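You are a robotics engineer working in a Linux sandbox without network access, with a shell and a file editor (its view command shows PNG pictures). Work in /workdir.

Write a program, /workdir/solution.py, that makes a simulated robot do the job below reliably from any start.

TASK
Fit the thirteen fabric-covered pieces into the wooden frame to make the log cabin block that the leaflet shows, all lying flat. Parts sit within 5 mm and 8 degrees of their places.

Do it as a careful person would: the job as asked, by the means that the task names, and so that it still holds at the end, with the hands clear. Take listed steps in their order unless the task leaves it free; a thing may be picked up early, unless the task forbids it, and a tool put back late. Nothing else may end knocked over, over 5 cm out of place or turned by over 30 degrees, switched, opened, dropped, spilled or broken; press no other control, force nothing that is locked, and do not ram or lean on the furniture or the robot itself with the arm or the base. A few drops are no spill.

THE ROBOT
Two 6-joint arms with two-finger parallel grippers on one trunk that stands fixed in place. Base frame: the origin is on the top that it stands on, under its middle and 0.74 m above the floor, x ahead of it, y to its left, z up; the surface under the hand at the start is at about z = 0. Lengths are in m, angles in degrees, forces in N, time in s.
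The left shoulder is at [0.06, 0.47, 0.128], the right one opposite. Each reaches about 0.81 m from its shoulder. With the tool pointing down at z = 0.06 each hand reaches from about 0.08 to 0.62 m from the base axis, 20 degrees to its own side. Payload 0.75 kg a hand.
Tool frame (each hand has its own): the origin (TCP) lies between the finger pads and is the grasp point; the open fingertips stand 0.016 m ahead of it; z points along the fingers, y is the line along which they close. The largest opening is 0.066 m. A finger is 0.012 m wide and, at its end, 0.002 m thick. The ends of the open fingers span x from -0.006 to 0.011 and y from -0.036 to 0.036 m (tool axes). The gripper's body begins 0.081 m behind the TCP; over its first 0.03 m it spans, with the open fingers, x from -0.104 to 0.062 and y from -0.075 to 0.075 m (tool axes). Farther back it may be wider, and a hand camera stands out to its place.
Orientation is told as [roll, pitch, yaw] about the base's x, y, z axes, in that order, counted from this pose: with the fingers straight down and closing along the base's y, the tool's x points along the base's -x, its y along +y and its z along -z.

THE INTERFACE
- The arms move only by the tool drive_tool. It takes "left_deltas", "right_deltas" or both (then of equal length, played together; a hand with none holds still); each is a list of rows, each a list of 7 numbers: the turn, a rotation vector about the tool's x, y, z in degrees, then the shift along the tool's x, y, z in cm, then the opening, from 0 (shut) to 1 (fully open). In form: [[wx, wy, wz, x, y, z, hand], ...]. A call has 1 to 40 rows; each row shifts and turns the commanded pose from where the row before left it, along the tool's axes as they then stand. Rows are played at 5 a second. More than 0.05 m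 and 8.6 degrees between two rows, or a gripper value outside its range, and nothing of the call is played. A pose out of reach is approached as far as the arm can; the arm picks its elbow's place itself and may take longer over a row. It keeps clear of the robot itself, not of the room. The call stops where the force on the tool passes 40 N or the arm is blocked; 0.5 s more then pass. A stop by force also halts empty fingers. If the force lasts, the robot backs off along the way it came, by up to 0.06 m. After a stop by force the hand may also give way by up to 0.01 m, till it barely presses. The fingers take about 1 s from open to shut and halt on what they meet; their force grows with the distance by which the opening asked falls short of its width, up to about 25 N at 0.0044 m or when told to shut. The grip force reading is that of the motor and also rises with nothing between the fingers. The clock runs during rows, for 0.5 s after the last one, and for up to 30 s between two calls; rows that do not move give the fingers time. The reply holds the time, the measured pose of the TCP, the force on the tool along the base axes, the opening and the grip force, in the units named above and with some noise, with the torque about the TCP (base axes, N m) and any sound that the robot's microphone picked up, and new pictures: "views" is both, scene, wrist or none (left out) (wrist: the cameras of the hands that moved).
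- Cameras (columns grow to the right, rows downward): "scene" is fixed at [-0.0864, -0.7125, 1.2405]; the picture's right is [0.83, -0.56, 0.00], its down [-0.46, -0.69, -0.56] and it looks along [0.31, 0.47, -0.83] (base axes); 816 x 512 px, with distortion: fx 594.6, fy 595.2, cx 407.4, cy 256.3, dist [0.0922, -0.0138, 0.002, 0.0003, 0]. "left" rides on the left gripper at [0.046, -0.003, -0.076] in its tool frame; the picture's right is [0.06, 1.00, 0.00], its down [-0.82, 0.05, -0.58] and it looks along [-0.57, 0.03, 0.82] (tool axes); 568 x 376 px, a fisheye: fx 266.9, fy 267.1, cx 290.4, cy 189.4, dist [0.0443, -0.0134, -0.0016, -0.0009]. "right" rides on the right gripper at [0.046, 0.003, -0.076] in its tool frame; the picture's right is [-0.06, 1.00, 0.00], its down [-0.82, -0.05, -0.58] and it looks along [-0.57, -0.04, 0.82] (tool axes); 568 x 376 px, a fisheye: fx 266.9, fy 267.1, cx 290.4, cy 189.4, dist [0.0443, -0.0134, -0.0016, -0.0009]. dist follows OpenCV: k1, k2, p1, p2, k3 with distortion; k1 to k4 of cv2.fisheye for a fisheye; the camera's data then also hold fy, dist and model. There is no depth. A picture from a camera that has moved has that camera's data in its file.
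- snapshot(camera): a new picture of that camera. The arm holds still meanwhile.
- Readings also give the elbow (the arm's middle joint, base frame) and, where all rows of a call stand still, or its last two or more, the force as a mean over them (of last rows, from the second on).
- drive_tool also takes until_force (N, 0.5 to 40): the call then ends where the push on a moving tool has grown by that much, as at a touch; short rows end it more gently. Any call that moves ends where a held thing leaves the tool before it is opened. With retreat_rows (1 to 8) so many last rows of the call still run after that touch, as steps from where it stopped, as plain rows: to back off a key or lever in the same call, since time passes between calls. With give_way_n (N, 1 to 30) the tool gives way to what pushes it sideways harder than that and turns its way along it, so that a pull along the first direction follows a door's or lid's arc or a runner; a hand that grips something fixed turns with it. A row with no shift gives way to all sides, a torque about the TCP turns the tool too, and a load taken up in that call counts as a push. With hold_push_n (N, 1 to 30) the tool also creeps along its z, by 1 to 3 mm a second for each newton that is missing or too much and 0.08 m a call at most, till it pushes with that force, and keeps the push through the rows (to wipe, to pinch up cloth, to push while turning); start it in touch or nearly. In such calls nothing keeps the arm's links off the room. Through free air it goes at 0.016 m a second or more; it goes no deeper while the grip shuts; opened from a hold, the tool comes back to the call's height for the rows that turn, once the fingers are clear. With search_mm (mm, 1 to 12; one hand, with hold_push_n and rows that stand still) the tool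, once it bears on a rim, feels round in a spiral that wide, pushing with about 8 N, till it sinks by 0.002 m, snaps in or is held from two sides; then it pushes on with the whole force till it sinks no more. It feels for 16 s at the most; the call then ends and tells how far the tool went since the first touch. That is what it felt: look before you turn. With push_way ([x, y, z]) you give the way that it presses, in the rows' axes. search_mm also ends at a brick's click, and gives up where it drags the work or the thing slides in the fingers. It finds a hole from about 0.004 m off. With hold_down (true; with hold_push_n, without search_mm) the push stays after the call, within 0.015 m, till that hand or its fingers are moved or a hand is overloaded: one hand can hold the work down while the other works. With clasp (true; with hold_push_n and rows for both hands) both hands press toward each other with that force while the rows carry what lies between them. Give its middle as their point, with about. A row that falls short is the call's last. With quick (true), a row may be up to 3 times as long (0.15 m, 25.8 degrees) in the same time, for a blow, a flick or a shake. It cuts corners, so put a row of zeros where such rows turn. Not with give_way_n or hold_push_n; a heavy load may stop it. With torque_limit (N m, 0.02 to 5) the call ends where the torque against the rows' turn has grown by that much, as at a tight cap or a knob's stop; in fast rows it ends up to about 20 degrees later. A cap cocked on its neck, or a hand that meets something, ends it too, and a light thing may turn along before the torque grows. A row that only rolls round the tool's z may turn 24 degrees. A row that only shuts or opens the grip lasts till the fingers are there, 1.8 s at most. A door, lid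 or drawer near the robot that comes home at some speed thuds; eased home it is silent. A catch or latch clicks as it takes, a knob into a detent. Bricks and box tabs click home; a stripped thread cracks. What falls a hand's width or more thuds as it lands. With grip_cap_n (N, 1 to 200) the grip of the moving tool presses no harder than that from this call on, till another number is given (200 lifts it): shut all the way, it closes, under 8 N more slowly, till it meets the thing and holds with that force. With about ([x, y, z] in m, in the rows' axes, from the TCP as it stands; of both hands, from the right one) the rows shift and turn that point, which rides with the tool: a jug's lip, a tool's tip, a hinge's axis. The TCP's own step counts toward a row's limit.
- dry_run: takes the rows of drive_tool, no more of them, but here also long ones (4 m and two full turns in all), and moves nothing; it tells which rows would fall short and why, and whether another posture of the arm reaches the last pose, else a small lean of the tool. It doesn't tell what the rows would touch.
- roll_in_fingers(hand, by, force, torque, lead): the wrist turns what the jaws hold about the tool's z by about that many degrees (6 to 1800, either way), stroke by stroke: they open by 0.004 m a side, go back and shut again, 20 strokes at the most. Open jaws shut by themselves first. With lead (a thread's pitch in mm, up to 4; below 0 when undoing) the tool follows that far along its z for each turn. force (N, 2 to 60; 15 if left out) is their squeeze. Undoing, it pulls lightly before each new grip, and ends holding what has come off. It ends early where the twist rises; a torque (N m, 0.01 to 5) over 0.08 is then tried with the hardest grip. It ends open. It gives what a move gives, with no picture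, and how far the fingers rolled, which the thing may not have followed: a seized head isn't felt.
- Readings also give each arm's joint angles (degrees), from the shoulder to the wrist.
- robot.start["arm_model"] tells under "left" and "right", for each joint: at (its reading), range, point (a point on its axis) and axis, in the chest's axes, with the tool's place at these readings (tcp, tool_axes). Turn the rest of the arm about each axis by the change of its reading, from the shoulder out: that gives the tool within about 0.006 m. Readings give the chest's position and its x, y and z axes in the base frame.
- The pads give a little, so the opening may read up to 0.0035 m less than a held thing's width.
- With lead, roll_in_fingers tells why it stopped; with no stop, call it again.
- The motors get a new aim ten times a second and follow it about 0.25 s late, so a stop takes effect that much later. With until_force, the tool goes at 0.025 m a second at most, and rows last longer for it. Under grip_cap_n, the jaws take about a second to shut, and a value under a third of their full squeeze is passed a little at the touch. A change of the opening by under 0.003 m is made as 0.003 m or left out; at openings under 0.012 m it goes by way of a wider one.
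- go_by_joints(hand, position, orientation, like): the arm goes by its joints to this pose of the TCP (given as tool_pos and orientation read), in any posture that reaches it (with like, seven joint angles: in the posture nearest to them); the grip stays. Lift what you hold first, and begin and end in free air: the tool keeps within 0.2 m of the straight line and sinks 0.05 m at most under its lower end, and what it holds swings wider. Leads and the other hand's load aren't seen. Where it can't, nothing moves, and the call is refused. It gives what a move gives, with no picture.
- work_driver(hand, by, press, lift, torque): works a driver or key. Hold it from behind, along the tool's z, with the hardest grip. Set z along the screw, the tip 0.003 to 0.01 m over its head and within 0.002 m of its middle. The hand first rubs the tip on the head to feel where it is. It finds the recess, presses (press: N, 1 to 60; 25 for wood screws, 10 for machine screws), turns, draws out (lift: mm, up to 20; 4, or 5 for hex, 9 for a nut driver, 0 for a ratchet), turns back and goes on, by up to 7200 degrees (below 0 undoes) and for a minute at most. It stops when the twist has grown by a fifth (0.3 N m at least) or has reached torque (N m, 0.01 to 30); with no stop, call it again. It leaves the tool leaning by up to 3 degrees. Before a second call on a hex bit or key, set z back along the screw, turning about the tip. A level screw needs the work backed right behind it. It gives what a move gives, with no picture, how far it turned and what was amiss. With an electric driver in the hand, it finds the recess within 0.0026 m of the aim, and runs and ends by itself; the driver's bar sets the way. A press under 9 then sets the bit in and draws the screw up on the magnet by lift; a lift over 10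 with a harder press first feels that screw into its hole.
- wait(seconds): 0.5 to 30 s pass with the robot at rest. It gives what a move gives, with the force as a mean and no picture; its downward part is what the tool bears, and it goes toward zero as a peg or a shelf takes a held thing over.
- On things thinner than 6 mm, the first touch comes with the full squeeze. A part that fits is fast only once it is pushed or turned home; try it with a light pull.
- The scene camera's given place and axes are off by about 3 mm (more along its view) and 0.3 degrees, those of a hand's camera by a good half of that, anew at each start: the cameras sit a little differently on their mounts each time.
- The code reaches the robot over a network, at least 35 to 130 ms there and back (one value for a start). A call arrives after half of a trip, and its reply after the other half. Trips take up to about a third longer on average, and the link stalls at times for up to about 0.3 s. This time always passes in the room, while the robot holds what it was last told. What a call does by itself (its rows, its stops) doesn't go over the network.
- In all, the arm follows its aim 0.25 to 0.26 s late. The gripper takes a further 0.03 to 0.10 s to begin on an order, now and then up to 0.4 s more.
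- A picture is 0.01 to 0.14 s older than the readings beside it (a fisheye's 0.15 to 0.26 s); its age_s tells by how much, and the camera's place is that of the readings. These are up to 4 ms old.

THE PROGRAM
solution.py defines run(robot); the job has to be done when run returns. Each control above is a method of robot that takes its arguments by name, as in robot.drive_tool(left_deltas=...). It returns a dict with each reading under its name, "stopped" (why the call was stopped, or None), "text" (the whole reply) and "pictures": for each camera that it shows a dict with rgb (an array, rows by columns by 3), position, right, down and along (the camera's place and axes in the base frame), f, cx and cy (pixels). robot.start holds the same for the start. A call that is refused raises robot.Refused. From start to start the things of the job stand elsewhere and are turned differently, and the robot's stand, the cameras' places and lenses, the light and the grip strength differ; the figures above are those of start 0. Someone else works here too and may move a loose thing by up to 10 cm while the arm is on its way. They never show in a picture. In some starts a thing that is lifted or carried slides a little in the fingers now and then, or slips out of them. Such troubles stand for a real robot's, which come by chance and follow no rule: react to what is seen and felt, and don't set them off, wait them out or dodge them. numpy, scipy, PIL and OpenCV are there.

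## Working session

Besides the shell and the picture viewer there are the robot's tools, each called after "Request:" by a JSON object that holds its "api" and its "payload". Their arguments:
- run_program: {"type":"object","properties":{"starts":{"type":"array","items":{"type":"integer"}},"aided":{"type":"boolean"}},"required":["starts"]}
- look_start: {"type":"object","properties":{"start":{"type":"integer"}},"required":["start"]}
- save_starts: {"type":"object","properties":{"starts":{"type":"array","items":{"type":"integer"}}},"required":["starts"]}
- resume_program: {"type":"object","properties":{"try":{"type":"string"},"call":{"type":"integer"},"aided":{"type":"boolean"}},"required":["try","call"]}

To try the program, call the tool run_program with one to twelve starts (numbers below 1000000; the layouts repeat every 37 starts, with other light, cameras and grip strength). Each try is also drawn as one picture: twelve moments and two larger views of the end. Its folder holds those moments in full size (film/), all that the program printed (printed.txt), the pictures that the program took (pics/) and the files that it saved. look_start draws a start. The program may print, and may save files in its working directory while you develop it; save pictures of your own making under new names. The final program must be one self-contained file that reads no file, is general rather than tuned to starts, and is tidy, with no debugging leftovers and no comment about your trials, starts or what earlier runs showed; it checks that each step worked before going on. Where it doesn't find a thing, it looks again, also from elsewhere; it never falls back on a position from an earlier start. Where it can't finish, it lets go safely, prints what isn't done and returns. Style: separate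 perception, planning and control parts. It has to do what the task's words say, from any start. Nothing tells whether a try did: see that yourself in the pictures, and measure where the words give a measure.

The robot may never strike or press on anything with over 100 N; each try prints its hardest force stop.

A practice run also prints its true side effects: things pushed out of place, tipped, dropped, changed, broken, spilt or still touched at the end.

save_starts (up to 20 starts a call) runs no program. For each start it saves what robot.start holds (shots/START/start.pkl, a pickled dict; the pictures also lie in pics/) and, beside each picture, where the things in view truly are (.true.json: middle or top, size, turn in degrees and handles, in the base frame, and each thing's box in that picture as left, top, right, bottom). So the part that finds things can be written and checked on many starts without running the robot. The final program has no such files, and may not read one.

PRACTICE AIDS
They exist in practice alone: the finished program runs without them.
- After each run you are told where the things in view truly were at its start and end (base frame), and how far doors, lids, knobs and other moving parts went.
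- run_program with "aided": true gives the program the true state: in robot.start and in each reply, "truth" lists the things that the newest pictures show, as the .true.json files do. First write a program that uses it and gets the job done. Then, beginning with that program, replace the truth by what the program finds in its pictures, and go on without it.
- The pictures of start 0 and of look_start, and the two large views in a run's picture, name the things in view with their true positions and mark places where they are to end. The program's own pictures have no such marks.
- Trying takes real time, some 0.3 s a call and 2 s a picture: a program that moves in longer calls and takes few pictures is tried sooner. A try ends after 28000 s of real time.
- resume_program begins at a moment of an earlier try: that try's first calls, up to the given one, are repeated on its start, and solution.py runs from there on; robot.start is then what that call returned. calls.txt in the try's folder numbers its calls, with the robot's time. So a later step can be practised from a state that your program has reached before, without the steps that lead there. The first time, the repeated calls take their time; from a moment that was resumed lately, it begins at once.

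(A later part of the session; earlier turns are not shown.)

```bash
cd /workdir; cat src/d_block.py
```

```text
# ---------------------------------------------------------------------------
# Perception: the frame, the leaflet and the pieces
# ---------------------------------------------------------------------------

@dataclass(eq=False)
class Piece:
    """A piece of the block. Its slot's x runs along it toward the piece before it; its y points outward."""

    fabric: str
    cells: int
    slot: np.ndarray
    pose: np.ndarray = None
    known_print: tuple = None
    on_side: bool = False
    fitted: bool = False
    pressed: bool = False
    handovers: int = 0
    missed_at: tuple = ()

    def __str__(self):
        return f"{self.fabric} {self.cells}-cell piece"

    def forget(self):
        """Notes that the place where it was thought to lie led to nothing."""
        self.pose, self.missed_at = None, (*self.missed_at, self.pose[:3, 3])

    def note_print(self, view, where):
        self.known_print = top_print(view, self.box.placed(where))

    def turned_like(self, where, model):
        """Of the poses that give it the same shape in that place, the one nearest to the model."""
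        options = [turned_about(where, quarters) for quarters in self.turns]
        return min(options, key=lambda option: np.linalg.norm(difference(option, model)))

    @property
    def length(self):
        return self.cells * CELL

    @property
    def middles(self):
        """The middles of its cells, in its own axes."""
        return np.outer(np.arange(self.cells) - (self.cells - 1) / 2, X * CELL)

    @property
    def turns(self):
        """The quarter turns that leave its shape the same."""
        return range(0, 4, 1 if self.cells == 1 and not self.on_side else 2)

    @property
    def box(self):
        """Its visible shape, without the rounding of its edges."""
        width, height = (PIECE_HEIGHT, CELL) if self.on_side else (CELL, PIECE_HEIGHT)
        return Box(np.eye(4), np.array([self.length - MM, width - MM, height]), self.fabric)

    @property
    def slot_box(self):
        return Box(self.slot, np.array([self.length, CELL, PIECE_HEIGHT]), self.fabric)


def without_roll(piece_pose, up=Z):
    """The piece's pose, turned about the middle line of its top until that is level across."""
    along = piece_pose[:3, 0]
    across = unit(np.cross(up, along))
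    top = transform(piece_pose, Z * PIECE_HEIGHT / 2)
    return pose(top, np.column_stack([along, across, np.cross(along, across)])) @ pose(-Z * PIECE_HEIGHT / 2)


def log_cabin():
    """The leaflet's block in its order: three rings from the outside in (far, left, near, right), then the centre."""
    height, pieces = FRAME_FLOOR + PIECE_HEIGHT / 2, []
    for ring, fabrics in zip((3, 2, 1), (("blue", "pink"), ("purple", "yellow"), ("teal", "white"))):
        for side, (shorter, along) in enumerate(((0, 0), (1, -0.5), (1, -0.5), (2, 0))):
            slot = flat_pose(0, 0, height, (side - 1) * np.pi / 2) @ pose((along * CELL, ring * CELL, 0))
            pieces.append(Piece(fabrics[side // 2], 2 * ring + 1 - shorter, slot))
    return pieces + [Piece("red", 1, flat_pose(0, 0, height, -np.pi / 2))]


def frame_boxes():
    rail = np.array([(FRAME_OUTER - FRAME_INNER) / 2, FRAME_OUTER, FRAME_HEIGHT])
    middle = pose(((FRAME_OUTER + FRAME_INNER) / 4, 0, FRAME_HEIGHT / 2))
    floor = Box(pose(Z * FRAME_FLOOR / 2), np.array([FRAME_INNER, FRAME_INNER, FRAME_FLOOR]), "wood")
    return [floor] + [Box(flat_pose(0, 0, 0, side * np.pi / 2) @ middle, rail, "rail") for side in range(4)]


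FLUSH, SEATED = 2.5 * MM, 4.5 * MM
ALIKE, KNOWN_AGAIN = 0.65, 0.5
LEAFLET_SIZE = np.array([0.004, 0.42, 0.297])
LEAFLET_PANEL = Box(pose(axes=turn(Y * 28 * DEG)) @ pose(Z * LEAFLET_SIZE[2] / 2), LEAFLET_SIZE, "white")
LEAFLET_STAND = Box(pose((0.13, 0, 0.06)), np.array([0.12, 0.42, 0.12]), "white")
MAST = [Box(pose(Z * 0.015), np.array([0.11, 0.11, 0.03]), "white"), Box(pose(Z * 0.1), np.array([0.07, 0.07, 0.2]), "white")]


class TopMap:
    """What several views show of each material, as seen from straight above at the height of the pieces' tops."""

    PITCH = 2.5 * MM

    def __init__(self, views, hidden_by=()):
        x, y = np.arange(-0.12, 0.74, self.PITCH), np.arange(-0.8, 0.8, self.PITCH)
        self.points = np.stack(np.broadcast_arrays(x[None], y[:, None], PIECE_HEIGHT + BOARD_HEIGHT / 2), -1)
        totals, weights = dict.fromkeys([*HUES, "white"], 0), 0
        for view in views:
            pixels, offsets = view.project(self.points), self.points - view.pose[:3, 3]
            distance, rays = np.linalg.norm(offsets, axis=-1), unit(offsets)
            seen = view.shows(pixels) & (rays[..., 2] < -0.45)
            for box in hidden_by:
                seen &= np.isinf(box.entry(view.pose[:3, 3], rays)[0])
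            samples = {name: sample(view.materials[name], pixels) for name in totals}
            weight = (seen * (rays[..., 2] * 0.3 / distance) ** 4 * np.clip(sum(samples.values()), 0.2, 1)).astype(np.float32)
            totals, weights = {name: totals[name] + weight * samples[name] for name in totals}, weights + weight
        self.materials = {name: total / (weights + 1e-4) for name, total in totals.items()}

    def table(self):
        """The area that the mat spans."""
        mat = cv2.morphologyEx((self.materials["mat"] > 0.7).astype(np.uint8), cv2.MORPH_OPEN, np.ones((11, 11), np.uint8))
        return cv2.fillConvexPoly(np.zeros_like(mat), cv2.convexHull(cv2.findNonZero(mat)), 1) if mat.any() else mat

    def mean(self, image, yaw, middle, size):
        """At each spot, the image's mean over a rectangle that lies at middle in axes turned by yaw."""
        half = int((np.abs(middle) + np.divide(size, 2)).sum() / self.PITCH) + 1
        spots = np.dstack(np.meshgrid(*[np.arange(-half, half + 1) * self.PITCH] * 2)) @ turn(Z * yaw)[:2, :2]
        kernel = ramp(np.abs(spots - middle) - np.divide(size, 2), self.PITCH / 2, -self.PITCH / 2).prod(-1)
        return cv2.filter2D(image, -1, kernel / kernel.sum(), borderType=cv2.BORDER_CONSTANT)

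    def at(self, image, spots):
        return sample(image, (spots[None, :, :2] - self.points[0, 0, :2]) / self.PITCH)[0]

    def peaks(self, score, yaws, count=1):
        """The score and pose at the highest peaks of score(yaw)."""
        scores = np.array([score(yaw) for yaw in yaws])
        best = scores.max(0)
        spots = np.argwhere(best == cv2.dilate(best, np.ones((9, 9), np.uint8)))
        spots = spots[np.argsort(-best[tuple(spots.T)])[:count]]
        return [(best[row, column], flat_pose(*self.points[row, column, :2], 0, yaws[scores[:, row, column].argmax()]))
                for row, column in spots]


def best_views(views, where, count):
    """The views that show a place most squarely and most fully."""
    points = transform(where, list(itertools.product((-CELL, 0, CELL), (-CELL, 0, CELL), (0,))))

    def worth(view):
        offset = where[:3, 3] - view.pose[:3, 3]
        return view.shows(view.project(points)).mean() * -offset[2] / (offset @ offset)

    return sorted(views, key=worth, reverse=True)[:count]


def find_frame(views, boxes):
    """The frame's pose, its x pointing away from the robot; None if it doesn't show."""
    top = TopMap(views)
    rail, width = top.materials["rail"], (FRAME_OUTER - FRAME_INNER) / 2

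    def score(yaw):
        sides = [top.mean(rail, yaw + side * np.pi / 2, (FRAME_OUTER / 2 - width / 2, 0), (width, FRAME_OUTER)) for side in range(4)]
        return np.mean(sides, 0) + np.min(sides, 0) - top.mean(rail, yaw, (0, 0), (FRAME_INNER - CELL,) * 2)

    guess = top.peaks(score, np.arange(-45, 45, 5) * DEG)[0][1]
    fit = fit_boxes(best_views(views, guess, 3), boxes, guess, on_table(5 * MM, 2 * DEG), spacing=5 * MM)
    note("find frame", fit=fit)
    return flattened(fit.pose) if fit.quality > 0.4 else None


def find_leaflet(views, frame):
    """The pose of the leaflet's lower edge behind the frame; None if it doesn't show."""
    top = TopMap(views)
    paper, mat, width = top.materials["white"], top.materials["mat"], LEAFLET_SIZE[1]
    behind = top.points[..., 0] > frame[0, 3] + FRAME_OUTER / 4

    def score(yaw):
        edge = top.mean(paper - mat, yaw, (CELL / 2, 0), (CELL, width)) + top.mean(mat - paper, yaw, (-CELL / 2, 0), (CELL, width))
        return behind * (edge + sum(top.mean(mat, yaw, (CELL, way * (width + 2 * CELL) / 2), (2 * CELL, CELL)) for way in (1, -1)) / 4)

    guess = top.peaks(score, np.arange(-30, 31, 3) * DEG)[0][1] @ pose(X * 15 * MM)
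    fit = fit_boxes(best_views(views, guess, 4), [LEAFLET_PANEL], guess, on_table(10 * MM, 2 * DEG), spacing=10 * MM)
    note("find leaflet", fit=fit)
    return flattened(fit.pose) if fit.quality > 0.3 else None


def coverage(views, piece, where, others):
    """How evenly the piece's fabric covers its cells there, less how far it goes on beyond them."""
    middles = [(along - (piece.cells - 1) / 2, 0, 0) for along in (*range(piece.cells), -1, piece.cells)]
    middles += [(0, -1, 0), (0, 1, 0)] * (piece.cells == 1)
    spots = np.array(list(itertools.product(*[np.linspace(-9, 9, 7) * MM] * 2, [PIECE_HEIGHT / 2])))
    points = transform(where, spots + np.array(middles)[:, None] * CELL)
    total, count = 0, 0
    for view in views:
        pixels, rays = view.project(points), unit(points[piece.cells:] - view.pose[:3, 3])
        counted = view.shows(pixels)
        for box in [piece.box.placed(where), *others]:
            if box.material == piece.fabric or (piece.fabric == "white" and box.material in WHITE_IN_PRINT):
                counted[piece.cells:] &= np.isinf(box.entry(view.pose[:3, 3], rays)[0])
        total, count = total + (counted * sample(view.materials[piece.fabric], pixels)).sum(1), count + counted.sum(1)
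    inside, beyond = np.split(total / np.maximum(count, 10), [piece.cells])
    return (inside.min() - beyond.max()) / max(inside.mean(), 0.4)


def best_fit(views, piece, guesses, spread, others):
    near = [box for box in others if box.distance(guesses[0][:3, 3]) < piece.length / 2 + 2 * CELL]
    return max((fit_boxes(views, [piece.box], guess, spread, near) for guess in guesses), key=lambda fit: fit.support * fit.quality)


def fit_lying(views, piece, guess, others=()):
    """Fits a piece that lies near a guess. A square is tried at three turns."""
    angles = (0, 30 * DEG, -30 * DEG) if piece.cells == 1 else (0,)
    spread = np.r_[5 * MM, 5 * MM, 3 * MM, np.array([7, min(8, 16 / piece.cells), 5 if piece.cells > 2 else 8]) * DEG]
    return best_fit(views, piece, [guess @ pose(axes=turn(Z * angle)) for angle in angles], spread, others)


def fit_by_top(views, piece, guess, others, roll=6 * DEG, pitch=6 * DEG):
    """Fits a piece's height and tilt by its print in two views, and the rest by its outline."""
    likeness, where = match_top(views, piece.box.placed(guess), roll, pitch)
    spread = [2.5 * MM, 2.5 * MM, 0.3 * MM, roll / 4, pitch / 8 / piece.cells, 4 * DEG]
    return replace(best_fit(views, piece, [where], spread, others), likeness=likeness)


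def fit_any_way_up(views, piece, others):
    """Fits a piece that may also lean on something or lie on its side. Returns the fit and whether it is on its side."""
    def option(weight, on_side, start):
        turned = replace(piece, on_side=on_side)
        fit = fit_by_top(views, turned, fit_lying(views, turned, start, others).pose, others)
        sunk = ground_height(others, piece, fit.pose) + turned.box.size[2] / 2 - fit.pose[2, 3]
        weight *= (0.85 if on_side or abs(roll_of(fit.pose)) > 20 * DEG else 1) * (0.5 if sunk > 3 * MM else 1)
        return weight * fit.support * fit.quality ** 2 * fit.likeness ** 4, fit, on_side

    options = [option(1.2, piece.on_side, piece.pose)]
    first = options[0][1]
    if first.quality < 0.8 and first.likeness > KNOWN_AGAIN or piece.on_side:
        for on_side, quarters, roll in itertools.product((False, True), range(1 + (piece.cells == 1)), (0, 28 * DEG, -28 * DEG)):
            rise = 2.5 * MM * (piece.on_side - on_side)
            options.append(option(1, on_side, turned_about(without_roll(first.pose), quarters) @ pose(Z * rise, turn(X * roll))))
    return max(options, key=lambda rated: rated[0])[1:]


def fit_held(view, piece, guess, others):
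    """Finds a piece between the fingers, where it may have slid along or tipped. Returns its print's likeness and its pose."""
    spread = np.array([2.5 * MM, MM, 2 * MM, 0.4 * DEG, 3 * DEG, 0.7 * DEG])

    def tracked(start):
        return track_print(view, piece.box.placed(start), piece.known_print, spread)

    def worth(match):
        return match[0] + 0.4 * best_fit([view], piece, [match[1]], spread / 10, others).quality

    first = tracked(guess)
    if first[0] > 0.75 and abs((inverse(guess) @ first[1])[0, 3]) < 3.5 * MM:
        return first
    slides = itertools.product(np.array([0, -8, 8]) * MM, np.array([0, -10, 10]) * DEG)
    starts = [best_fit([view], piece, [guess @ pose(X * along, turn(Y * tip))], 1.3 * spread, others).pose for along, tip in slides]
    other = max(map(tracked, starts), key=worth)
    return other if worth(other) > worth(first) + 0.04 else first


def piece_candidates(top, views, piece, taken):
    """The worth and pose of the places, clear of the boxes that are taken, that look like the piece."""
    cloth = cv2.morphologyEx(top.materials["yellow"], cv2.MORPH_OPEN, np.ones((15, 15), np.uint8))
    cloth = cv2.morphologyEx(cloth, cv2.MORPH_CLOSE, np.ones((61, 61), np.uint8))
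    fabric = top.materials[piece.fabric] * top.table() * (1 - 0.9 * cv2.dilate(cloth, np.ones((5, 5), np.uint8)))
    for box in taken:
        if box.size[2] > CELL:
            fabric[box.distance(top.points) < 15 * MM] = 0
        elif box.material == piece.fabric or (piece.fabric == "white" and box.material != "wood"):
            fabric[box.ground_distance(top.points) < 2 * MM] = 0

    def score(yaw):
        inside = top.mean(fabric, yaw, (0, 0), (piece.length - 4 * MM, CELL - 4 * MM))
        ends = [top.mean(fabric, yaw, (way * (piece.length / 2 + 10 * MM), 0), (12 * MM, CELL)) for way in (1, -1)]
        sides = [top.mean(fabric, yaw, (0, way * (CELL / 2 + 8 * MM)), (piece.length, 10 * MM)) for way in (1, -1)]
        return inside - (sum(sides) + sum(ends) / 2) / 3 - np.max(sides + ends, 0) / 4

    yaws = np.arange(0, 90 if piece.cells == 1 else 180, 6 if piece.cells > 3 else 10) * DEG
    peaks = top.peaks(score, yaws, (8 if piece.fabric == "white" else 4) + len(piece.missed_at))
    for height, guess in peaks:
        if height > max(0.05, 0.4 * peaks[0][0]):
            seen_in = best_views(views, guess, 3)
            level = max(ground_height(taken, piece, guess), BOARD_HEIGHT / 2) + PIECE_HEIGHT / 2
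            fit = fit_lying(seen_in, piece, at_height(guess, level), taken)
            cover = coverage(seen_in, piece, fit.pose, taken)
            note("candidate", piece=piece, height=height, fit=fit, cover=cover)
            if fit.quality + cover + height > 1.4:
                misses = sum(np.linalg.norm(place - fit.pose[:3, 3]) < 15 * MM for place in piece.missed_at)
                yield fit.quality + cover + height - 0.6 * misses, fit.pose


def top_height(boxes, points):
    """The height of the highest level box under any of the points."""
    return max((box.pose[2, 3] + box.size[2] / 2 for box in boxes if box.ground_distance(points).min() < 0), default=0.0)


def ground_height(boxes, piece, where):
    """The height at which a piece would rest on the boxes, taking the mean of its two halves."""
    half = np.outer(np.linspace(0, piece.length / 2 - 6 * MM, 5), X)
    return np.mean([top_height(boxes, transform(where, way * half)) for way in (1, -1)])


def find_pieces(top, views, pieces, taken):
    """The poses of those pieces that the views show. White is sought last, as other prints hold white too."""
    found = {}
    for white in (False, True):
        boxes = taken + [piece.box.placed(where) for piece, where in found.items()]
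        candidates = [(worth, piece, where) for piece in pieces if (piece.fabric == "white") == white
                      for worth, where in piece_candidates(top, views, piece, boxes)]
        for _, piece, where in sorted(candidates, key=lambda candidate: -candidate[0]):
            middles = transform(where, piece.middles)
            if piece not in found and all(other.box.placed(place).distance(middles).min() > 0 for other, place in found.items()):
                found[piece] = where
    return found


class Scene:
    """What is known of the things on the table."""

    def __init__(self):
        self.pieces = log_cabin()
        self.base = np.eye(4)
        self.frame = self.leaflet = self.top = None

    @property
    def loose(self):
        return [piece for piece in self.pieces if not piece.fitted]

    @property
    def obstacles(self):
        """The things that stand tall."""
        leaflet = [] if self.leaflet is None else [box.placed(self.leaflet) for box in (LEAFLET_PANEL, LEAFLET_STAND)]
        return [box.placed(self.base) for box in MAST] + leaflet

    def block(self, where=np.eye(4), without=None):
        """The frame with the pieces that are fitted."""
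        slots = [piece.slot_box for piece in self.pieces if piece.fitted and piece is not without]
        return [box.placed(where) for box in frame_boxes() + slots]

    def neighbours(self, piece):
        """The things that lie low, but for this piece."""
        lying = [other for other in self.loose if other is not piece and other.pose is not None]
        return self.block(self.frame, piece) + [other.box.placed(other.pose) for other in lying]

    def slot(self, piece):
        return self.frame @ piece.slot

    def rims(self, piece):
        """The heights around a piece's slot: ahead, behind, outward and inward."""
        end = X[None] * (piece.length + CELL) / 2
        return [top_height(self.block(), transform(piece.slot, probes)) for probes in (end, -end, piece.middles + Y * CELL, piece.middles - Y * CELL)]

    def is_enclosed(self, piece):
        return min(self.rims(piece)) > FRAME_FLOOR + MM

    def misfit(self, piece, where):
        """How far a piece lies off its slot: sideways at worst, and upward at its end ahead and its end behind."""
        corners = np.array([(x, y, PIECE_HEIGHT) for x in (piece.length, -piece.length) for y in (CELL, -CELL)]) / 2
        flat = not piece.on_side and abs(roll_of(where)) < 16 * DEG
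        where = inverse(self.slot(piece)) @ without_roll(where)
        misses = [transform(turned_about(where, quarters), corners) - corners for quarters in piece.turns]
        miss = min(misses, key=np.linalg.norm)
        return np.abs(miss[:, :2]).max() if flat else np.inf, miss[:2, 2].max(), miss[2:, 2].max()

    def is_inside(self, piece, where, play=5 * MM):
        """Whether both ends of a piece are down between the walls of its slot."""
        sideways, *rises = self.misfit(piece, where)
        return sideways < play and all(FRAME_FLOOR + rise < rim - 3 * MM for rise, rim in zip(rises, self.rims(piece)))

    def is_down(self, piece, where, within):
        return self.is_inside(piece, where) and max(self.misfit(piece, where)[1:]) < within

    def lies_home(self, piece, views):
        """Whether two views show the piece flush in its slot; notes its pose if so."""
        neighbours, slot = self.neighbours(piece), piece.turned_like(self.slot(piece), piece.pose)
        fit = fit_by_top(views, piece, slot, neighbours, DEG, min(piece.cells, 4) * 1.5 * DEG)
        cover = coverage(views, piece, fit.pose, neighbours)
        note("home", views=views, fit=fit, boxes=[piece.box], guess=slot, others=neighbours, cover=cover)
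        outlined = fit.quality + cover > 1.3 or self.is_enclosed(piece) and cover > 0.7
        home = fit.likeness > ALIKE and outlined and self.is_down(piece, fit.pose, FLUSH) and min(self.misfit(piece, fit.pose)) > -SEATED
        piece.pose = fit.pose if home else piece.pose
        return home

    def is_undisturbed(self, piece, views):
        """Whether a fitted piece still lies home with the same face up. One that shows another has been rolled onto its side."""
        piece.pose = piece.turned_like(self.slot(piece), piece.pose)
        views, spread = best_views(views, piece.pose, 4), [2 * MM, 2 * MM, 0, 0, 0, DEG]
        likeness = max(track_print(view, piece.box.placed(piece.pose), piece.known_print, spread, 3)[0] for view in views)
        note("same", piece=str(piece), likeness=round(likeness, 2))
        piece.on_side = likeness < ALIKE
        return not piece.on_side and any(self.lies_home(piece, pair) for pair in itertools.combinations(views, 2))

    def measure(self, piece, views):
        """Measures a piece from two views, near where it should lie; False if it isn't there."""
        if not piece.on_side and np.linalg.norm((piece.pose - self.slot(piece))[:2, 3]) < CELL / 2 and self.lies_home(piece, views):
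            return True
        neighbours = self.neighbours(piece)
        fit, piece.on_side = fit_any_way_up(views, piece, neighbours)
        cover = coverage(views, piece, fit.pose, neighbours)
        note("piece", views=views, fit=fit, boxes=[piece.box], guess=piece.pose, others=neighbours, cover=cover)
        found = fit.likeness > ALIKE and fit.quality > 0.45 and fit.quality + cover > 0.9
        piece.pose = fit.pose if found else piece.pose
        return found

    def track_frame(self, views, others=()):
        """Follows small moves of the frame; False if it isn't where it was.

        The points of an edge err together, as at a shadow, so the fit counts for far less than their number.
        """
        fit = fit_boxes(views, self.block(), self.frame, on_table(3 * MM, DEG), others, 5 * MM)
        note("frame", views=views, fit=fit, boxes=self.block(), others=others, guess=self.frame)
        if fit.quality > 0.45:
            known = np.diag(np.square(on_table(1.5 * MM, 0.4 * DEG)))
            gain = known @ np.linalg.inv(known + 300 * fit.covariance)
            self.frame = flattened(nudged(self.frame, gain @ difference(fit.pose, self.frame)))
        return fit.quality > 0.45

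    def take_stock(self, views):
        """Finds everything anew; returns whether nothing is missing."""
        frame = find_frame(views, self.block())
        if frame is None:
            return False
        self.frame, leaflet = frame, find_leaflet(views, frame)
        self.leaflet = self.leaflet if leaflet is None else leaflet
        self.top = TopMap(views, self.obstacles)
        for piece in self.loose:
            piece.pose, piece.on_side = None, False
        for piece, where in find_pieces(self.top, views, self.loose, self.obstacles + self.block(frame)).items():
            piece.pose = where
        return self.leaflet is not None and all(piece.pose is not None for piece in self.loose)
```

```bash
cd /workdir; cat src/e_model.py src/f_plan.py
```

```text
# ---------------------------------------------------------------------------
# Arm model: kinematics, and the difference between readings and truth
# ---------------------------------------------------------------------------

DOWN = np.diag([-1.0, 1.0, -1.0])


def tool_reading(reply, side):
    axes = Rotation.from_euler("xyz", reply[side + "_orientation"], degrees=True).as_matrix()
    return pose(reply[side + "_tool_pos"], axes @ DOWN)


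class Kinematics:
    JOINTS = [0, 1, 3, 4, 5, 6]

    def __init__(self, start, side):
        model = start["arm_model"][side]
        chest = pose(start["chest position"], np.array(start["chest axes"]).T)
        self.sign = 1 if side == "left" else -1
        self.rest = np.array(model["at"])[self.JOINTS] * DEG
        self.limits = np.array(model["range"])[self.JOINTS] * DEG
        self.points = transform(chest, model["point"])[self.JOINTS]
        self.axes = unit(np.array(model["axis"])[self.JOINTS] @ chest[:3, :3].T)
        tool = chest @ pose(model["tcp"], np.array(model["tool_axes"]).T)
        self.tool = pose(tool[:3, 3], Rotation.from_matrix(tool[:3, :3]).as_matrix())
        self.wrist = transform(inverse(self.tool), self.points[4])
        self.span = np.linalg.norm(np.diff(self.points[[1, 2, 4]], axis=0), axis=1).sum()

    def chain(self, joints):
        """The tool's pose, and a point on and the direction of each joint's axis."""
        total, points, axes = np.eye(4), [], []
        for point, axis, angle in zip(self.points, self.axes, joints - self.rest):
            points.append(transform(total, point))
            axes.append(total[:3, :3] @ axis)
            turned = turn(axis * angle)
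            total = total @ pose(point - turned @ point, turned)
        return total @ self.tool, np.array(points), np.array(axes)

    def forward(self, joints):
        return self.chain(joints)[0]

    def guess(self, tool):
        ahead, left, _ = transform(tool, self.wrist) - self.points[0]
        heading = np.arctan2(-self.sign * left, ahead)
        roll = wrapped(heading + self.sign * (yaw_of(tool) - np.pi))
        return np.array([heading, 0.3, 1.3, 0, 1.4, roll])

    def wrist_roll(self, tool):
        """The tool's yaw from the arm's heading, counted the way round that the last joint goes."""
        rough, solved = self.guess(tool)[5], self.solve(tool)
        return rough if solved is None else solved[5] + wrapped(rough - solved[5])

    def solve(self, tool, near=None):
        """Joint angles that put the tool there, or None."""
        if np.linalg.norm(transform(tool, self.wrist) - self.points[1]) > self.span:
            return None
        joints = self.guess(tool) if near is None else np.array(near)
        for _ in range(25):
            reached, points, axes = self.chain(joints)
            miss = difference(tool, reached)
            if np.abs(miss).max() < 1e-6:
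                return wrapped(joints) if near is None else joints
            slope = np.c_[np.cross(axes, reached[:3, 3] - points), axes]
            joints += np.clip(np.linalg.solve(slope @ slope.T + 1e-7 * np.eye(6), slope @ miss), -0.4, 0.4)
        return None


class Calibration:
    """Kalman filter over joint offsets, the arm's place on the mat and the camera's seat on the hand."""

    PRIOR = np.r_[np.array([0.5, 0.25, 0.3, 2, 2, 2]) * DEG,
                  np.array([12, 12, 0.3]) * MM, np.full(3, 0.2 * DEG),
                  np.full(3, 1.5 * MM), np.full(3, 0.2 * DEG)]
    DRIFT = np.array([0.04, 0.04, 0.04, 0.12, 0.12, 0.06]) * DEG
    NOISE = np.r_[np.full(3, 0.15 * MM), np.full(3, 0.04 * DEG)]

    def __init__(self, kinematics, mount):
        self.kinematics, self.given_mount = kinematics, mount
        self.state = np.zeros(len(self.PRIOR))
        self.covariance = np.diag(self.PRIOR ** 2)
        self.last_joints = None

    @property
    def base(self):
        foot = self.kinematics.points[0]
        return nudged(pose(foot), self.state[6:12]) @ pose(-foot)

    @property
    def mount(self):
        return nudged(self.given_mount, self.state[12:])

    def tool(self, joints):
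        """Where the tool truly is at these joint readings."""
        return self.base @ self.kinematics.forward(joints + self.state[:6])

    def joints(self, tool, near=None):
        """The joint readings at which the tool is truly there, or None."""
        offsets = self.state[:6]
        joints = self.kinematics.solve(inverse(self.base) @ tool, None if near is None else near + offsets)
        return None if joints is None else joints - offsets

    def slope(self, joints):
        tool, points, axes = self.kinematics.chain(joints + self.state[:6])
        camera = (tool @ self.mount)[:3, 3]
        zero, eye = np.zeros((3, 3)), np.eye(3)
        lever = np.cross(eye, camera - points[0]).T
        return np.block([[np.cross(axes, camera - points).T, eye, lever, tool[:3, :3], zero],
                         [axes.T, zero, eye, zero, tool[:3, :3]]])

    def update(self, joints, camera, covariance):
        """Takes in a measured camera pose; False if it contradicts what is known, even allowing for a load."""
        travel = 0 if self.last_joints is None else np.abs(joints - self.last_joints).max()
        self.last_joints, before = joints, self.state
        for drift, limit in ((np.clip(travel / (20 * DEG), 0.3, 1), 30), (10, 60)):
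            known = self.covariance + np.diag(np.r_[self.DRIFT ** 2 * drift, np.zeros(12)])
            for _ in range(3):
                slope = self.slope(joints)
                miss = difference(camera, self.tool(joints) @ self.mount) + slope @ (self.state - before)
                weight = np.linalg.inv(slope @ known @ slope.T + covariance + np.diag(self.NOISE ** 2))
                gain = known @ slope.T @ weight
                self.state = before + gain @ miss
            if miss @ weight @ miss < limit:
                self.covariance = known - gain @ slope @ known
                return True
            self.state = before
        self.covariance[:6, :6] += np.diag(self.DRIFT ** 2) * 4
        return False

    def shift_origin(self, shift):
        self.state[6:9] += shift
# ---------------------------------------------------------------------------
# Planning
# ---------------------------------------------------------------------------

GRIP_DEPTH = 7.5 * MM
TRAVEL_HEIGHT = 82 * MM
STRAIGHT_ELBOW = 11 * DEG
SHOULDER_SWING = np.array([-66, 76.5]) * DEG
HANDOVER_COST = 1.8
LEANS = np.arange(-40, 41, 8) * DEG
FITTING_LEANS = LEANS[2:-2]
JAMMING_ANGLE = 10 * DEG


def surface_points(low, high, spacing=18 * MM):
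    ticks = [np.linspace(a, b, int((b - a) / spacing) + 2) for a, b in zip(low, high)]
    points = np.array(list(itertools.product(*ticks)))
    return points[(np.isclose(points, low) | np.isclose(points, high)).any(1)]


# The hand in the tool's axes: as points, and as the balls (x, y, z, radius) that the robot keeps clear of its own arm.
PALM_POINTS = np.vstack([surface_points((-0.04, -0.075, -0.13), (0.065, 0.075, -0.08)),
                         surface_points((-0.115, -0.035, -0.17), (-0.04, 0.035, -0.08)),
                         surface_points((-0.045, -0.045, -0.24), (0.045, 0.045, -0.13))])
HAND_POINTS = np.vstack([surface_points((-0.006, -0.03, -0.02), (0.011, 0.03, 0.016)),
                         surface_points((-0.015, -0.06, -0.08), (0.03, 0.06, -0.04)), PALM_POINTS])
HAND_BALLS = np.array([(x, way * y, z, radius) for way in (1, -1) for x, y, z, radius in
                       ((5, 8, 11, 4), (0, 41, -35, 25), (-93, 24, -129, 16), (-2, 32, -90, 49))]) * MM


def grip_pose(piece_pose, lean=0.0, along=0.0, roll=0.0):
    """The tool's pose for gripping a piece across its width. It may lean along the piece and roll about it."""
    depth = GRIP_DEPTH + 8 * MM * abs(np.sin(roll))
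    tips = pose((along, 0, PIECE_HEIGHT / 2 - depth), turn(X * roll) @ turn(Y * lean) @ DOWN)
    return piece_pose @ tips @ pose(-Z * FINGERTIP)


def fingertips(opening):
    return np.array(list(itertools.product((-6 * MM, 6 * MM), (-opening / 2, opening / 2), (FINGERTIP,))))


def lifted(tool):
    return at_height(tool, max(TRAVEL_HEIGHT, tool[2, 3] + 35 * MM))


def load_points(piece, held):
    return transform(held, surface_points(-piece.box.size / 2, piece.box.size / 2))


def eased(count):
    return (1 - np.cos(np.linspace(0, np.pi, count + 1)[1:])) / 2


def line(start, end, fractions):
    step = difference(end, start)
    return [nudged(start, step * fraction) for fraction in fractions]


def slow_line(start, end, shift=1.5 * MM, angle=2 * DEG):
    step = difference(end, start)
    count = int(max(np.linalg.norm(step[:3]) / shift, np.linalg.norm(step[3:]) / angle)) + 1
    return line(start, end, np.arange(1, count + 1) / count)


def eased_line(start, end, shift=12 * MM):
    step = difference(end, start)
    return line(start, end, eased(int(max(np.linalg.norm(step[:3]) / shift, np.linalg.norm(step[3:]) / (3.5 * DEG))) + 2))


def cheapest_first(options, first_cost, further_cost):
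    """Yields the options of finite cost, the cheapest first. The further cost is worked out only where it matters."""
    queue = []
    for order, option in enumerate(sorted(options, key=first_cost)):
        while queue and queue[0][0] <= first_cost(option):
            yield heapq.heappop(queue)[2]
        cost = first_cost(option) + further_cost(option)
        if cost < np.inf:
            heapq.heappush(queue, (cost, order, option))
    yield from (option for _, _, option in sorted(queue))


class Reach:
    """Judges poses and lays out routes for one arm among the known obstacles."""

    def __init__(self, calibration, scene):
        self.calibration, self.kinematics, self.scene = calibration, calibration.kinematics, scene

    def clearance(self, tool, load=None):
        points = transform(tool, HAND_POINTS if load is None else np.vstack([HAND_POINTS, load]))
        return min(box.distance(points).min() for box in self.scene.obstacles)

    def own_clearance(self, joints):
        """The hand's distance from its own upper arm and from the arm's foot."""
        tool, (_, shoulder, elbow, *_), _ = self.kinematics.chain(joints)
        body = np.vstack([np.c_[np.linspace(shoulder, elbow, 12), np.full(12, 0.04)], (shoulder[0] + 0.007, shoulder[1], 0.035, 0.11)])
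        apart = np.linalg.norm(transform(tool, HAND_BALLS[:, :3])[:, None] - body[:, :3], axis=-1)
        return (apart - body[:, 3] - HAND_BALLS[:, 3:]).min()

    def cost(self, tool, load=None, margin=12 * MM):
        """How awkward a pose is; infinite where it is out of reach or too near something."""
        clearance, palm = self.clearance(tool, load), transform(tool, PALM_POINTS)[:, 2].min()
        joints = self.calibration.joints(tool) if clearance >= margin and palm > 28 * MM else None
        if joints is None:
            return np.inf
        low, high = np.vstack([SHOULDER_SWING, self.kinematics.limits[1:] + np.array([3, -3]) * DEG]).T
        room, bend, own = np.minimum(joints - low, high - joints).min(), joints[2] - STRAIGHT_ELBOW, self.own_clearance(joints)
        if bend < 15 * DEG or room < DEG or own < 4 * MM:
            return np.inf
        return float(4 * ramp(bend, 55 * DEG, 15 * DEG) ** 2 + ramp(room, 5 * DEG, DEG) + 2 * ramp(own, 25 * MM, 4 * MM)
                     + ramp(clearance, 35 * MM, 12 * MM) + ramp(palm, 45 * MM, 28 * MM) + 0.5 * ramp(abs(joints[5]), 130 * DEG, 175 * DEG))

    def visit_cost(self, tools, load=None):
        """The cost of coming down from the travel height through these poses."""
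        worst = 0.0
        for tool in [*tools, lifted(tools[0])]:
            worst = max(worst, self.cost(tool, load) if worst < np.inf else worst)
        return worst

    def first_viewpoint(self, tool):
        """A pose from which to look at what lies at a grip: back along the tool's axis, or else straight above."""
        back = shifted(tool, tool[:3, 2] * (lifted(tool) - tool)[2, 3] / tool[2, 2])
        return back if self.cost(back) < self.cost(lifted(tool)) + 1.5 else lifted(tool)

    def second_viewpoint(self, first, piece):
        """A pose beside the first from which the piece's height and its nearer end show."""
        sideways, backward = unit(first[:3, 1] * (1, 1, 0)), unit(first[:3, 0] * (1, 1, 0))
        best = max(0.0, piece.length / 2 - 40 * MM)
        options = [(shifted(first, sideways * side + backward * back + Z * 15 * MM), (best - back) / 0.05 + (40 * MM - abs(side)) / 0.03)
                   for side in np.array([40, -40, 20, -20, 0]) * MM for back in (best, best / 2, 0, -30 * MM) if side or back]
        return min(options, key=lambda option: 0.5 * self.cost(option[0]) + option[1])[0]

    def arc(self, start, end, inward, upward):
        """Poses along a swing about the shoulder that bulges inward and upward by so much."""
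        shoulder, sign = self.kinematics.points[0], self.kinematics.sign
        places = np.array([start[:3, 3], end[:3, 3]]) - shoulder
        radius, heading = np.hypot(places[:, 0], places[:, 1]), np.arctan2(places[:, 1], places[:, 0])
        roll = [self.kinematics.wrist_roll(tool) for tool in (start, end)]
        yaw = yaw_of(start) + np.array([0, sign * (roll[1] - roll[0]) + heading[1] - heading[0]])
        leans = [turn_vector(turn(-Z * angle) @ tool[:3, :3] @ DOWN @ turn(Z * np.pi)) for angle, tool in zip(yaw, (start, end))]
        length = np.linalg.norm([np.ptp(radius), np.ptp(heading) * radius.max(), np.ptp(places[:, 2])]) + abs(inward) + upward
        count = int(max(length / (22 * MM), (np.ptp(yaw) + np.linalg.norm(leans[1] - leans[0])) / (4.5 * DEG))) + 3
        poses = []
        for fraction in eased(count):
            mix, bulge = np.array([1 - fraction, fraction]), np.sin(np.pi * fraction)
            place = turn(Z * (mix @ heading)) @ X * (mix @ radius - inward * bulge) + Z * (mix @ places[:, 2] + upward * bulge)
            poses.append(pose(shoulder + place, turn(Z * (mix @ yaw)) @ turn(mix @ leans) @ turn(Z * np.pi) @ DOWN))
        return poses

    def routes(self, start, end, load=None):
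        """Clear routes between two poses, the most direct first."""
        margin = min(12 * MM, self.clearance(start, load) - MM, self.clearance(end, load) - MM)
        for upward, inward in itertools.product((0, 0.08), (0, 0.03, 0.06, -0.05, 0.1, 0.15, -0.1, 0.2)):
            poses = self.arc(start, end, inward, upward)
            leaving = [tool for tool in poses[:-1:2] if np.linalg.norm((tool - start)[:3, 3]) > 20 * MM]
            if all(self.cost(tool, load, margin) < np.inf for tool in leaving):
                yield poses


def insertion_poses(scene, piece):
    """The held piece's poses from above its slot until it is level inside it.

    One end dips in, short of its wall, is pushed against that wall, and keeps
    pushing while the other end comes down. Between walls on all sides, a corner dips.
    """
    slot, (rim_ahead, rim_behind, outer_rim, _), enclosed = scene.slot(piece), scene.rims(piece), scene.is_enclosed(piece)
    dip, spare, back = (4.2 + 0.5 * piece.cells) * MM, (2.5 + 0.3 * piece.cells) * MM, -(3.5 + 0.4 * piece.cells) * MM
    pitch = np.arcsin(max(0.0, rim_behind - rim_ahead + dip + spare) / piece.length)
    roll = np.arcsin((dip + spare) / CELL) * enclosed
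    corner = np.array([piece.length, CELL, -PIECE_HEIGHT]) / 2

    def posed(along, outward, height, tilt):
        place = transform(slot, corner + (along, outward, 0))
        axes = slot[:3, :3] @ turn(np.array([-roll, pitch, 0]) * tilt)
        return pose(np.r_[place[:2], height], axes) @ pose(-corner)

    push = np.array([2.5, 3.5]) * MM
    outward = push if enclosed else (0.8 * back, 0.8 * back)
    return [posed(back, back, FRAME_FLOOR + PIECE_HEIGHT + 6 * MM, 1),
            posed(back, back, rim_ahead - dip, 1),
            posed(push[0], outward[0], rim_ahead - dip, 1),
            posed(push[1], outward[1], min(rim_ahead, rim_behind, outer_rim) - 6.5 * MM, 0)]


def insertion_tools(scene, piece, quarters, held):
    return [turned_about(step, quarters) @ inverse(held) for step in insertion_poses(scene, piece)]


def seating_poses(scene, piece, level, held):
    """The tool's poses with the level piece against the outer wall, and then as deep as floor and fingertips allow."""
    place = transform(scene.slot(piece), (0.5 * MM, 2.5 * MM, 0))
    home = pose(place, level[:3, :3]) @ inverse(held)
    tips = transform(home, fingertips(0))[:, 2].min()
    return shifted(home, Z * (level[2, 3] - place[2])), shifted(home, Z * max(MM, max(scene.rims(piece)[2:]) + MM - tips))


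@dataclass
class Grip:
    """How an arm takes a piece, and whether it carries it straight to its slot or puts it down for another grip.

    The tool may lean along the piece, grip it off its middle (by a share of its
    length) and roll about it. A twisted grip only turns the piece on the table:
    the fingers jam before they are square on it, and it would swing if lifted.
    """

    side: str
    quarters: int
    lean: float
    along: float = 0.0
    twist: float = 0.0
    roll: float = 0.0
    direct: bool = False

    @property
    def awkwardness(self):
        return (self.lean / (20 * DEG)) ** 2 + (self.along / 0.18) ** 2 + abs(self.twist) / (16 * DEG) + abs(self.roll) / (4 * DEG)

    @property
    def span(self):
        """The least opening that fits round the piece."""
        return CELL / np.cos(self.twist) + 20 * MM * abs(np.tan(self.twist)) + 8 * MM * abs(np.sin(self.roll))

    def gripped(self, piece, where, short_by=0.0):
        """The pose of a piece that lies there once the fingers have shut on it, or have nearly turned it square."""
        square = where if abs(roll_of(where)) > 6 * DEG else without_roll(where)
        turned = flat_pose(self.along * piece.length, 0, 0, self.twist - np.sign(self.twist) * short_by)
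        return square @ turned @ pose(-X * self.along * piece.length)

    def tool(self, piece, where):
        return grip_pose(self.gripped(piece, where), self.lean, self.along * piece.length, self.roll)

    def room(self, piece, where, neighbours):
        """The room for the fingertips beside the piece, and for the piece where it is twisted to."""
        points = transform(self.tool(piece, where), fingertips(self.span))
        if self.twist:
            points = np.vstack([points, load_points(piece, self.gripped(piece, where))])
        return min(box.distance(points).min() for box in neighbours if box.material != "wood")

    def opening(self, piece, where, neighbours):
        return min(FULL_OPENING, self.span + np.clip(2 * (self.room(piece, where, neighbours) - 3 * MM), 6 * MM, 11 * MM))


def placings(scene, reach, piece, held):
    """The cost and the quarter turns of each way in which the held piece can go into its slot."""
    poses, load = insertion_poses(scene, piece), load_points(piece, held)
    costs = [(reach.visit_cost([turned_about(poses[step], quarters) @ inverse(held) for step in (0, 3)], load), quarters)
             for quarters in piece.turns]
    return sorted(option for option in costs if option[0] < np.inf)


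def placing_cost(scene, reaches, piece, grip):
    if abs(grip.lean) > FITTING_LEANS[-1] or abs(grip.along) > 0.25 or grip.twist or grip.roll:
        return np.inf
    return min(placings(scene, reaches[grip.side], piece, inverse(grip.tool(piece, np.eye(4)))), default=[np.inf])[0]


def grip_costs(scene, reaches, piece):
    """The cost of getting the piece into its slot from each plain grip, straight or after a regrip; the best first."""
    rated = []
    for side in reaches:
        grips = [Grip(side, 0, lean) for lean in LEANS]
        costs = np.array([grip.awkwardness + placing_cost(scene, reaches, piece, grip) for grip in grips])
        rated += [(min(cost, grip.awkwardness + HANDOVER_COST + costs.min()), grip) for cost, grip in zip(costs, grips)]
    return sorted(rated, key=lambda option: option[0])


def plan_grips(scene, reaches, piece):
    """Yields the ways to take a piece, the best first."""
    neighbours, where = scene.neighbours(piece), piece.pose
    handover = HANDOVER_COST * (1 + piece.handovers) + min(grip_costs(scene, reaches, piece)[0][0], 10)

    def further_cost(grip):
        turned = turned_about(where, grip.quarters)
        cost = reaches[grip.side].visit_cost([grip.tool(piece, turned)])
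        if cost == np.inf:
            return cost
        placing = np.inf if piece.on_side else placing_cost(scene, reaches, piece, grip)
        grip.direct = placing < handover
        hides_tilt = piece.cells < 3 and grip.lean > 10 * DEG
        return cost + min(placing, handover) + hides_tilt + 7 * ramp(grip.room(piece, turned, neighbours), 11 * MM, 2 * MM) ** 2

    offsets = (0.0, -0.2, 0.2, -0.33, 0.33) if piece.cells > 2 else (0.0,)
    twists, rolls = np.array([0, -20, 20, -40, 40]) * DEG * (piece.cells > 1), np.array([0, -12, 12, -24, 24]) * DEG
    choices = itertools.product(reaches, piece.turns, LEANS, offsets, set(twists), rolls)
    return cheapest_first(itertools.starmap(Grip, choices), lambda grip: grip.awkwardness, further_cost)


def free_places(scene, piece):
    """The poses in which a piece would lie clear on the frame's floor, the mat or a board."""
    top, (floor, *others) = scene.top, scene.neighbours(piece) + scene.obstacles
    room, inside = np.min([box.ground_distance(top.points) for box in others], 0), floor.ground_distance(top.points) < 0
    outside = top.table() * ~inside * (room > 12 * MM)
    grounds = ((inside * (room > 3 * MM), FRAME_FLOOR, 1, 0.99), (outside * top.materials["mat"], 0.0, 2, 0.92),
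               (outside * top.materials["wood"], BOARD_HEIGHT, 2, 0.92))
    size, places = (piece.length + 12 * MM, CELL + (70 if piece.on_side else 26) * MM), []
    for (ground, height, step, share), angle in itertools.product(grounds, np.arange(0, 180, 30) * DEG):
        spots = transform(scene.frame, np.array(list(itertools.product(*[range(-28, 29, step)] * 2, [0]))) * CELL / 2)
        yaw = yaw_of(scene.frame) + angle
        free = top.at(top.mean(ground.astype(np.float32), yaw, (0, 0), size), spots) > share
        places += [flat_pose(x, y, height + piece.box.size[2] / 2, yaw + half) for x, y, _ in spots[free] for half in (0, np.pi)]
    return places


def resting_places(scene, reaches, side, piece, held):
    """Yields poses in which an arm can put a piece down for a better grip, the best first."""
    load, takers = load_points(piece, held), grip_costs(scene, reaches, piece)

    def first_cost(place):
        return 10 * np.linalg.norm((place - scene.frame)[:2, 3])

    def further_cost(place):
        put, take = reaches[side].visit_cost([place @ inverse(held)], load), 6.0
        for (cost, grip), quarters in itertools.product(takers, piece.turns):
            if cost < take and put < np.inf:
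                take = min(take, cost + reaches[grip.side].visit_cost([grip.tool(piece, turned_about(place, quarters))]))
        return put + take

    return cheapest_first(sorted(free_places(scene, piece), key=first_cost)[:1500], first_cost, further_cost)


def finger_rise(scene, piece, grip, opening):
    """How far to raise a grip to keep the fingertips off the frame and the fitted pieces; infinite if too little is left to hold."""
    tips = transform(grip.tool(piece, piece.pose), fingertips(opening + MM))
    rise = max(0.0, top_height(scene.block(scene.frame), tips) + MM - tips[:, 2].min())
    return rise if rise < 4.5 * MM + (piece.box.size[2] - PIECE_HEIGHT) / 2 else np.inf


def has_room(scene, piece, grip):
    return finger_rise(scene, piece, grip, grip.opening(piece, piece.pose, scene.neighbours(piece))) < np.inf


def plan_drag(scene, piece):
    """Where to press on a piece and how to drag it, so that the fingers have most room beside it; None if there is no way.

    A flat piece is held back from its leading edge and slides. One on its side is pressed near that edge and topples.
    """
    boxes = [box for box in scene.neighbours(piece) + scene.obstacles if box.material != "wood"]
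    level, body = without_roll(piece.pose), load_points(piece, piece.pose)
    tips = [transform(grip_pose(turned_about(level, quarters)), fingertips(CELL)) for quarters in piece.turns]

    def room(points):
        return min(box.distance(points).min() for box in boxes)

    def worth(shift):
        free = all(room(body + shift * share) > min(room(body), 0) - MM for share in (0.5, 1))
        return min(max(room(points + shift) for points in tips), 15 * MM) - np.linalg.norm(shift) / 10 if free else 0

    angles, distances, lead = ((90, 270), (26,), 6) if piece.on_side else (range(0, 360, 45), (12, 18, 25, 35), -3)
    shift = max((turn(Z * (yaw_of(level) + angle * DEG)) @ X * distance * MM for angle in angles for distance in distances), key=worth)
    spot = shifted(level, unit(shift) * lead * MM + Z * ((piece.box.size[2] - PIECE_HEIGHT) / 2 + 2.5 * MM))
    return (spot, shift) if worth(shift) > 4 * MM else None


def higher_end(scene, piece):
    """The spot in a piece's slot over which it stands highest."""
    _, ahead, behind = scene.misfit(piece, piece.pose)
    return scene.slot(piece) @ pose(piece.middles[-1] * np.clip((ahead - behind) / (3 * MM), -1, 1))


def pressing_poses(reaches, spot):
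    """The arms and poses for pressing with shut fingers on a piece that lies at that spot, the best first."""
    choices = itertools.product(reaches, range(4), FITTING_LEANS)
    options = [(side, grip_pose(turned_about(spot, quarters), lean), abs(lean) / (8 * DEG)) for side, quarters, lean in choices]
    return [option[:2] for option in cheapest_first(options, lambda option: option[2], lambda option: reaches[option[0]].visit_cost([option[1]]))]


# For two rounds of looking: the left tool's x, y and z, and its pitch and yaw in degrees. The right arm mirrors them.
VIEWPOINTS = (((0.33, 0.13, 0.22, 0, 0), (0.21, 0.10, 0.24, 0, 0), (0.15, 0.21, 0.24, 26, 0),
               (0.22, 0.32, 0.24, 0, 0), (0.43, 0.31, 0.24, 0, 0), (0.31, 0.48, 0.24, 0, 0)),
              ((0.39, 0.09, 0.19, 0, 0), (0.27, 0.08, 0.19, 0, 0), (0.16, 0.12, 0.2, 10, 0), (0.13, 0.24, 0.2, 15, -30),
               (0.27, 0.27, 0.19, 0, 0), (0.46, 0.35, 0.19, 0, 0), (0.42, 0.52, 0.19, 0, 0), (0.28, 0.55, 0.2, 15, 0)))
PARKING = VIEWPOINTS[0][-1]


def viewpoint(sign, x, y, z, pitch, yaw):
    return pose((x, sign * y, z), turn(Z * sign * yaw * DEG) @ turn(Y * pitch * DEG) @ DOWN)


def block_viewpoints(scene, sign):
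    """Poses above the frame's half on one arm's side."""
    x, y = scene.frame[:2, 3]
    return [viewpoint(sign, x + ahead, sign * y + aside, 0.12, 0, 0) for ahead, aside in ((-0.045, 0.04), (0, 0.02))]
```

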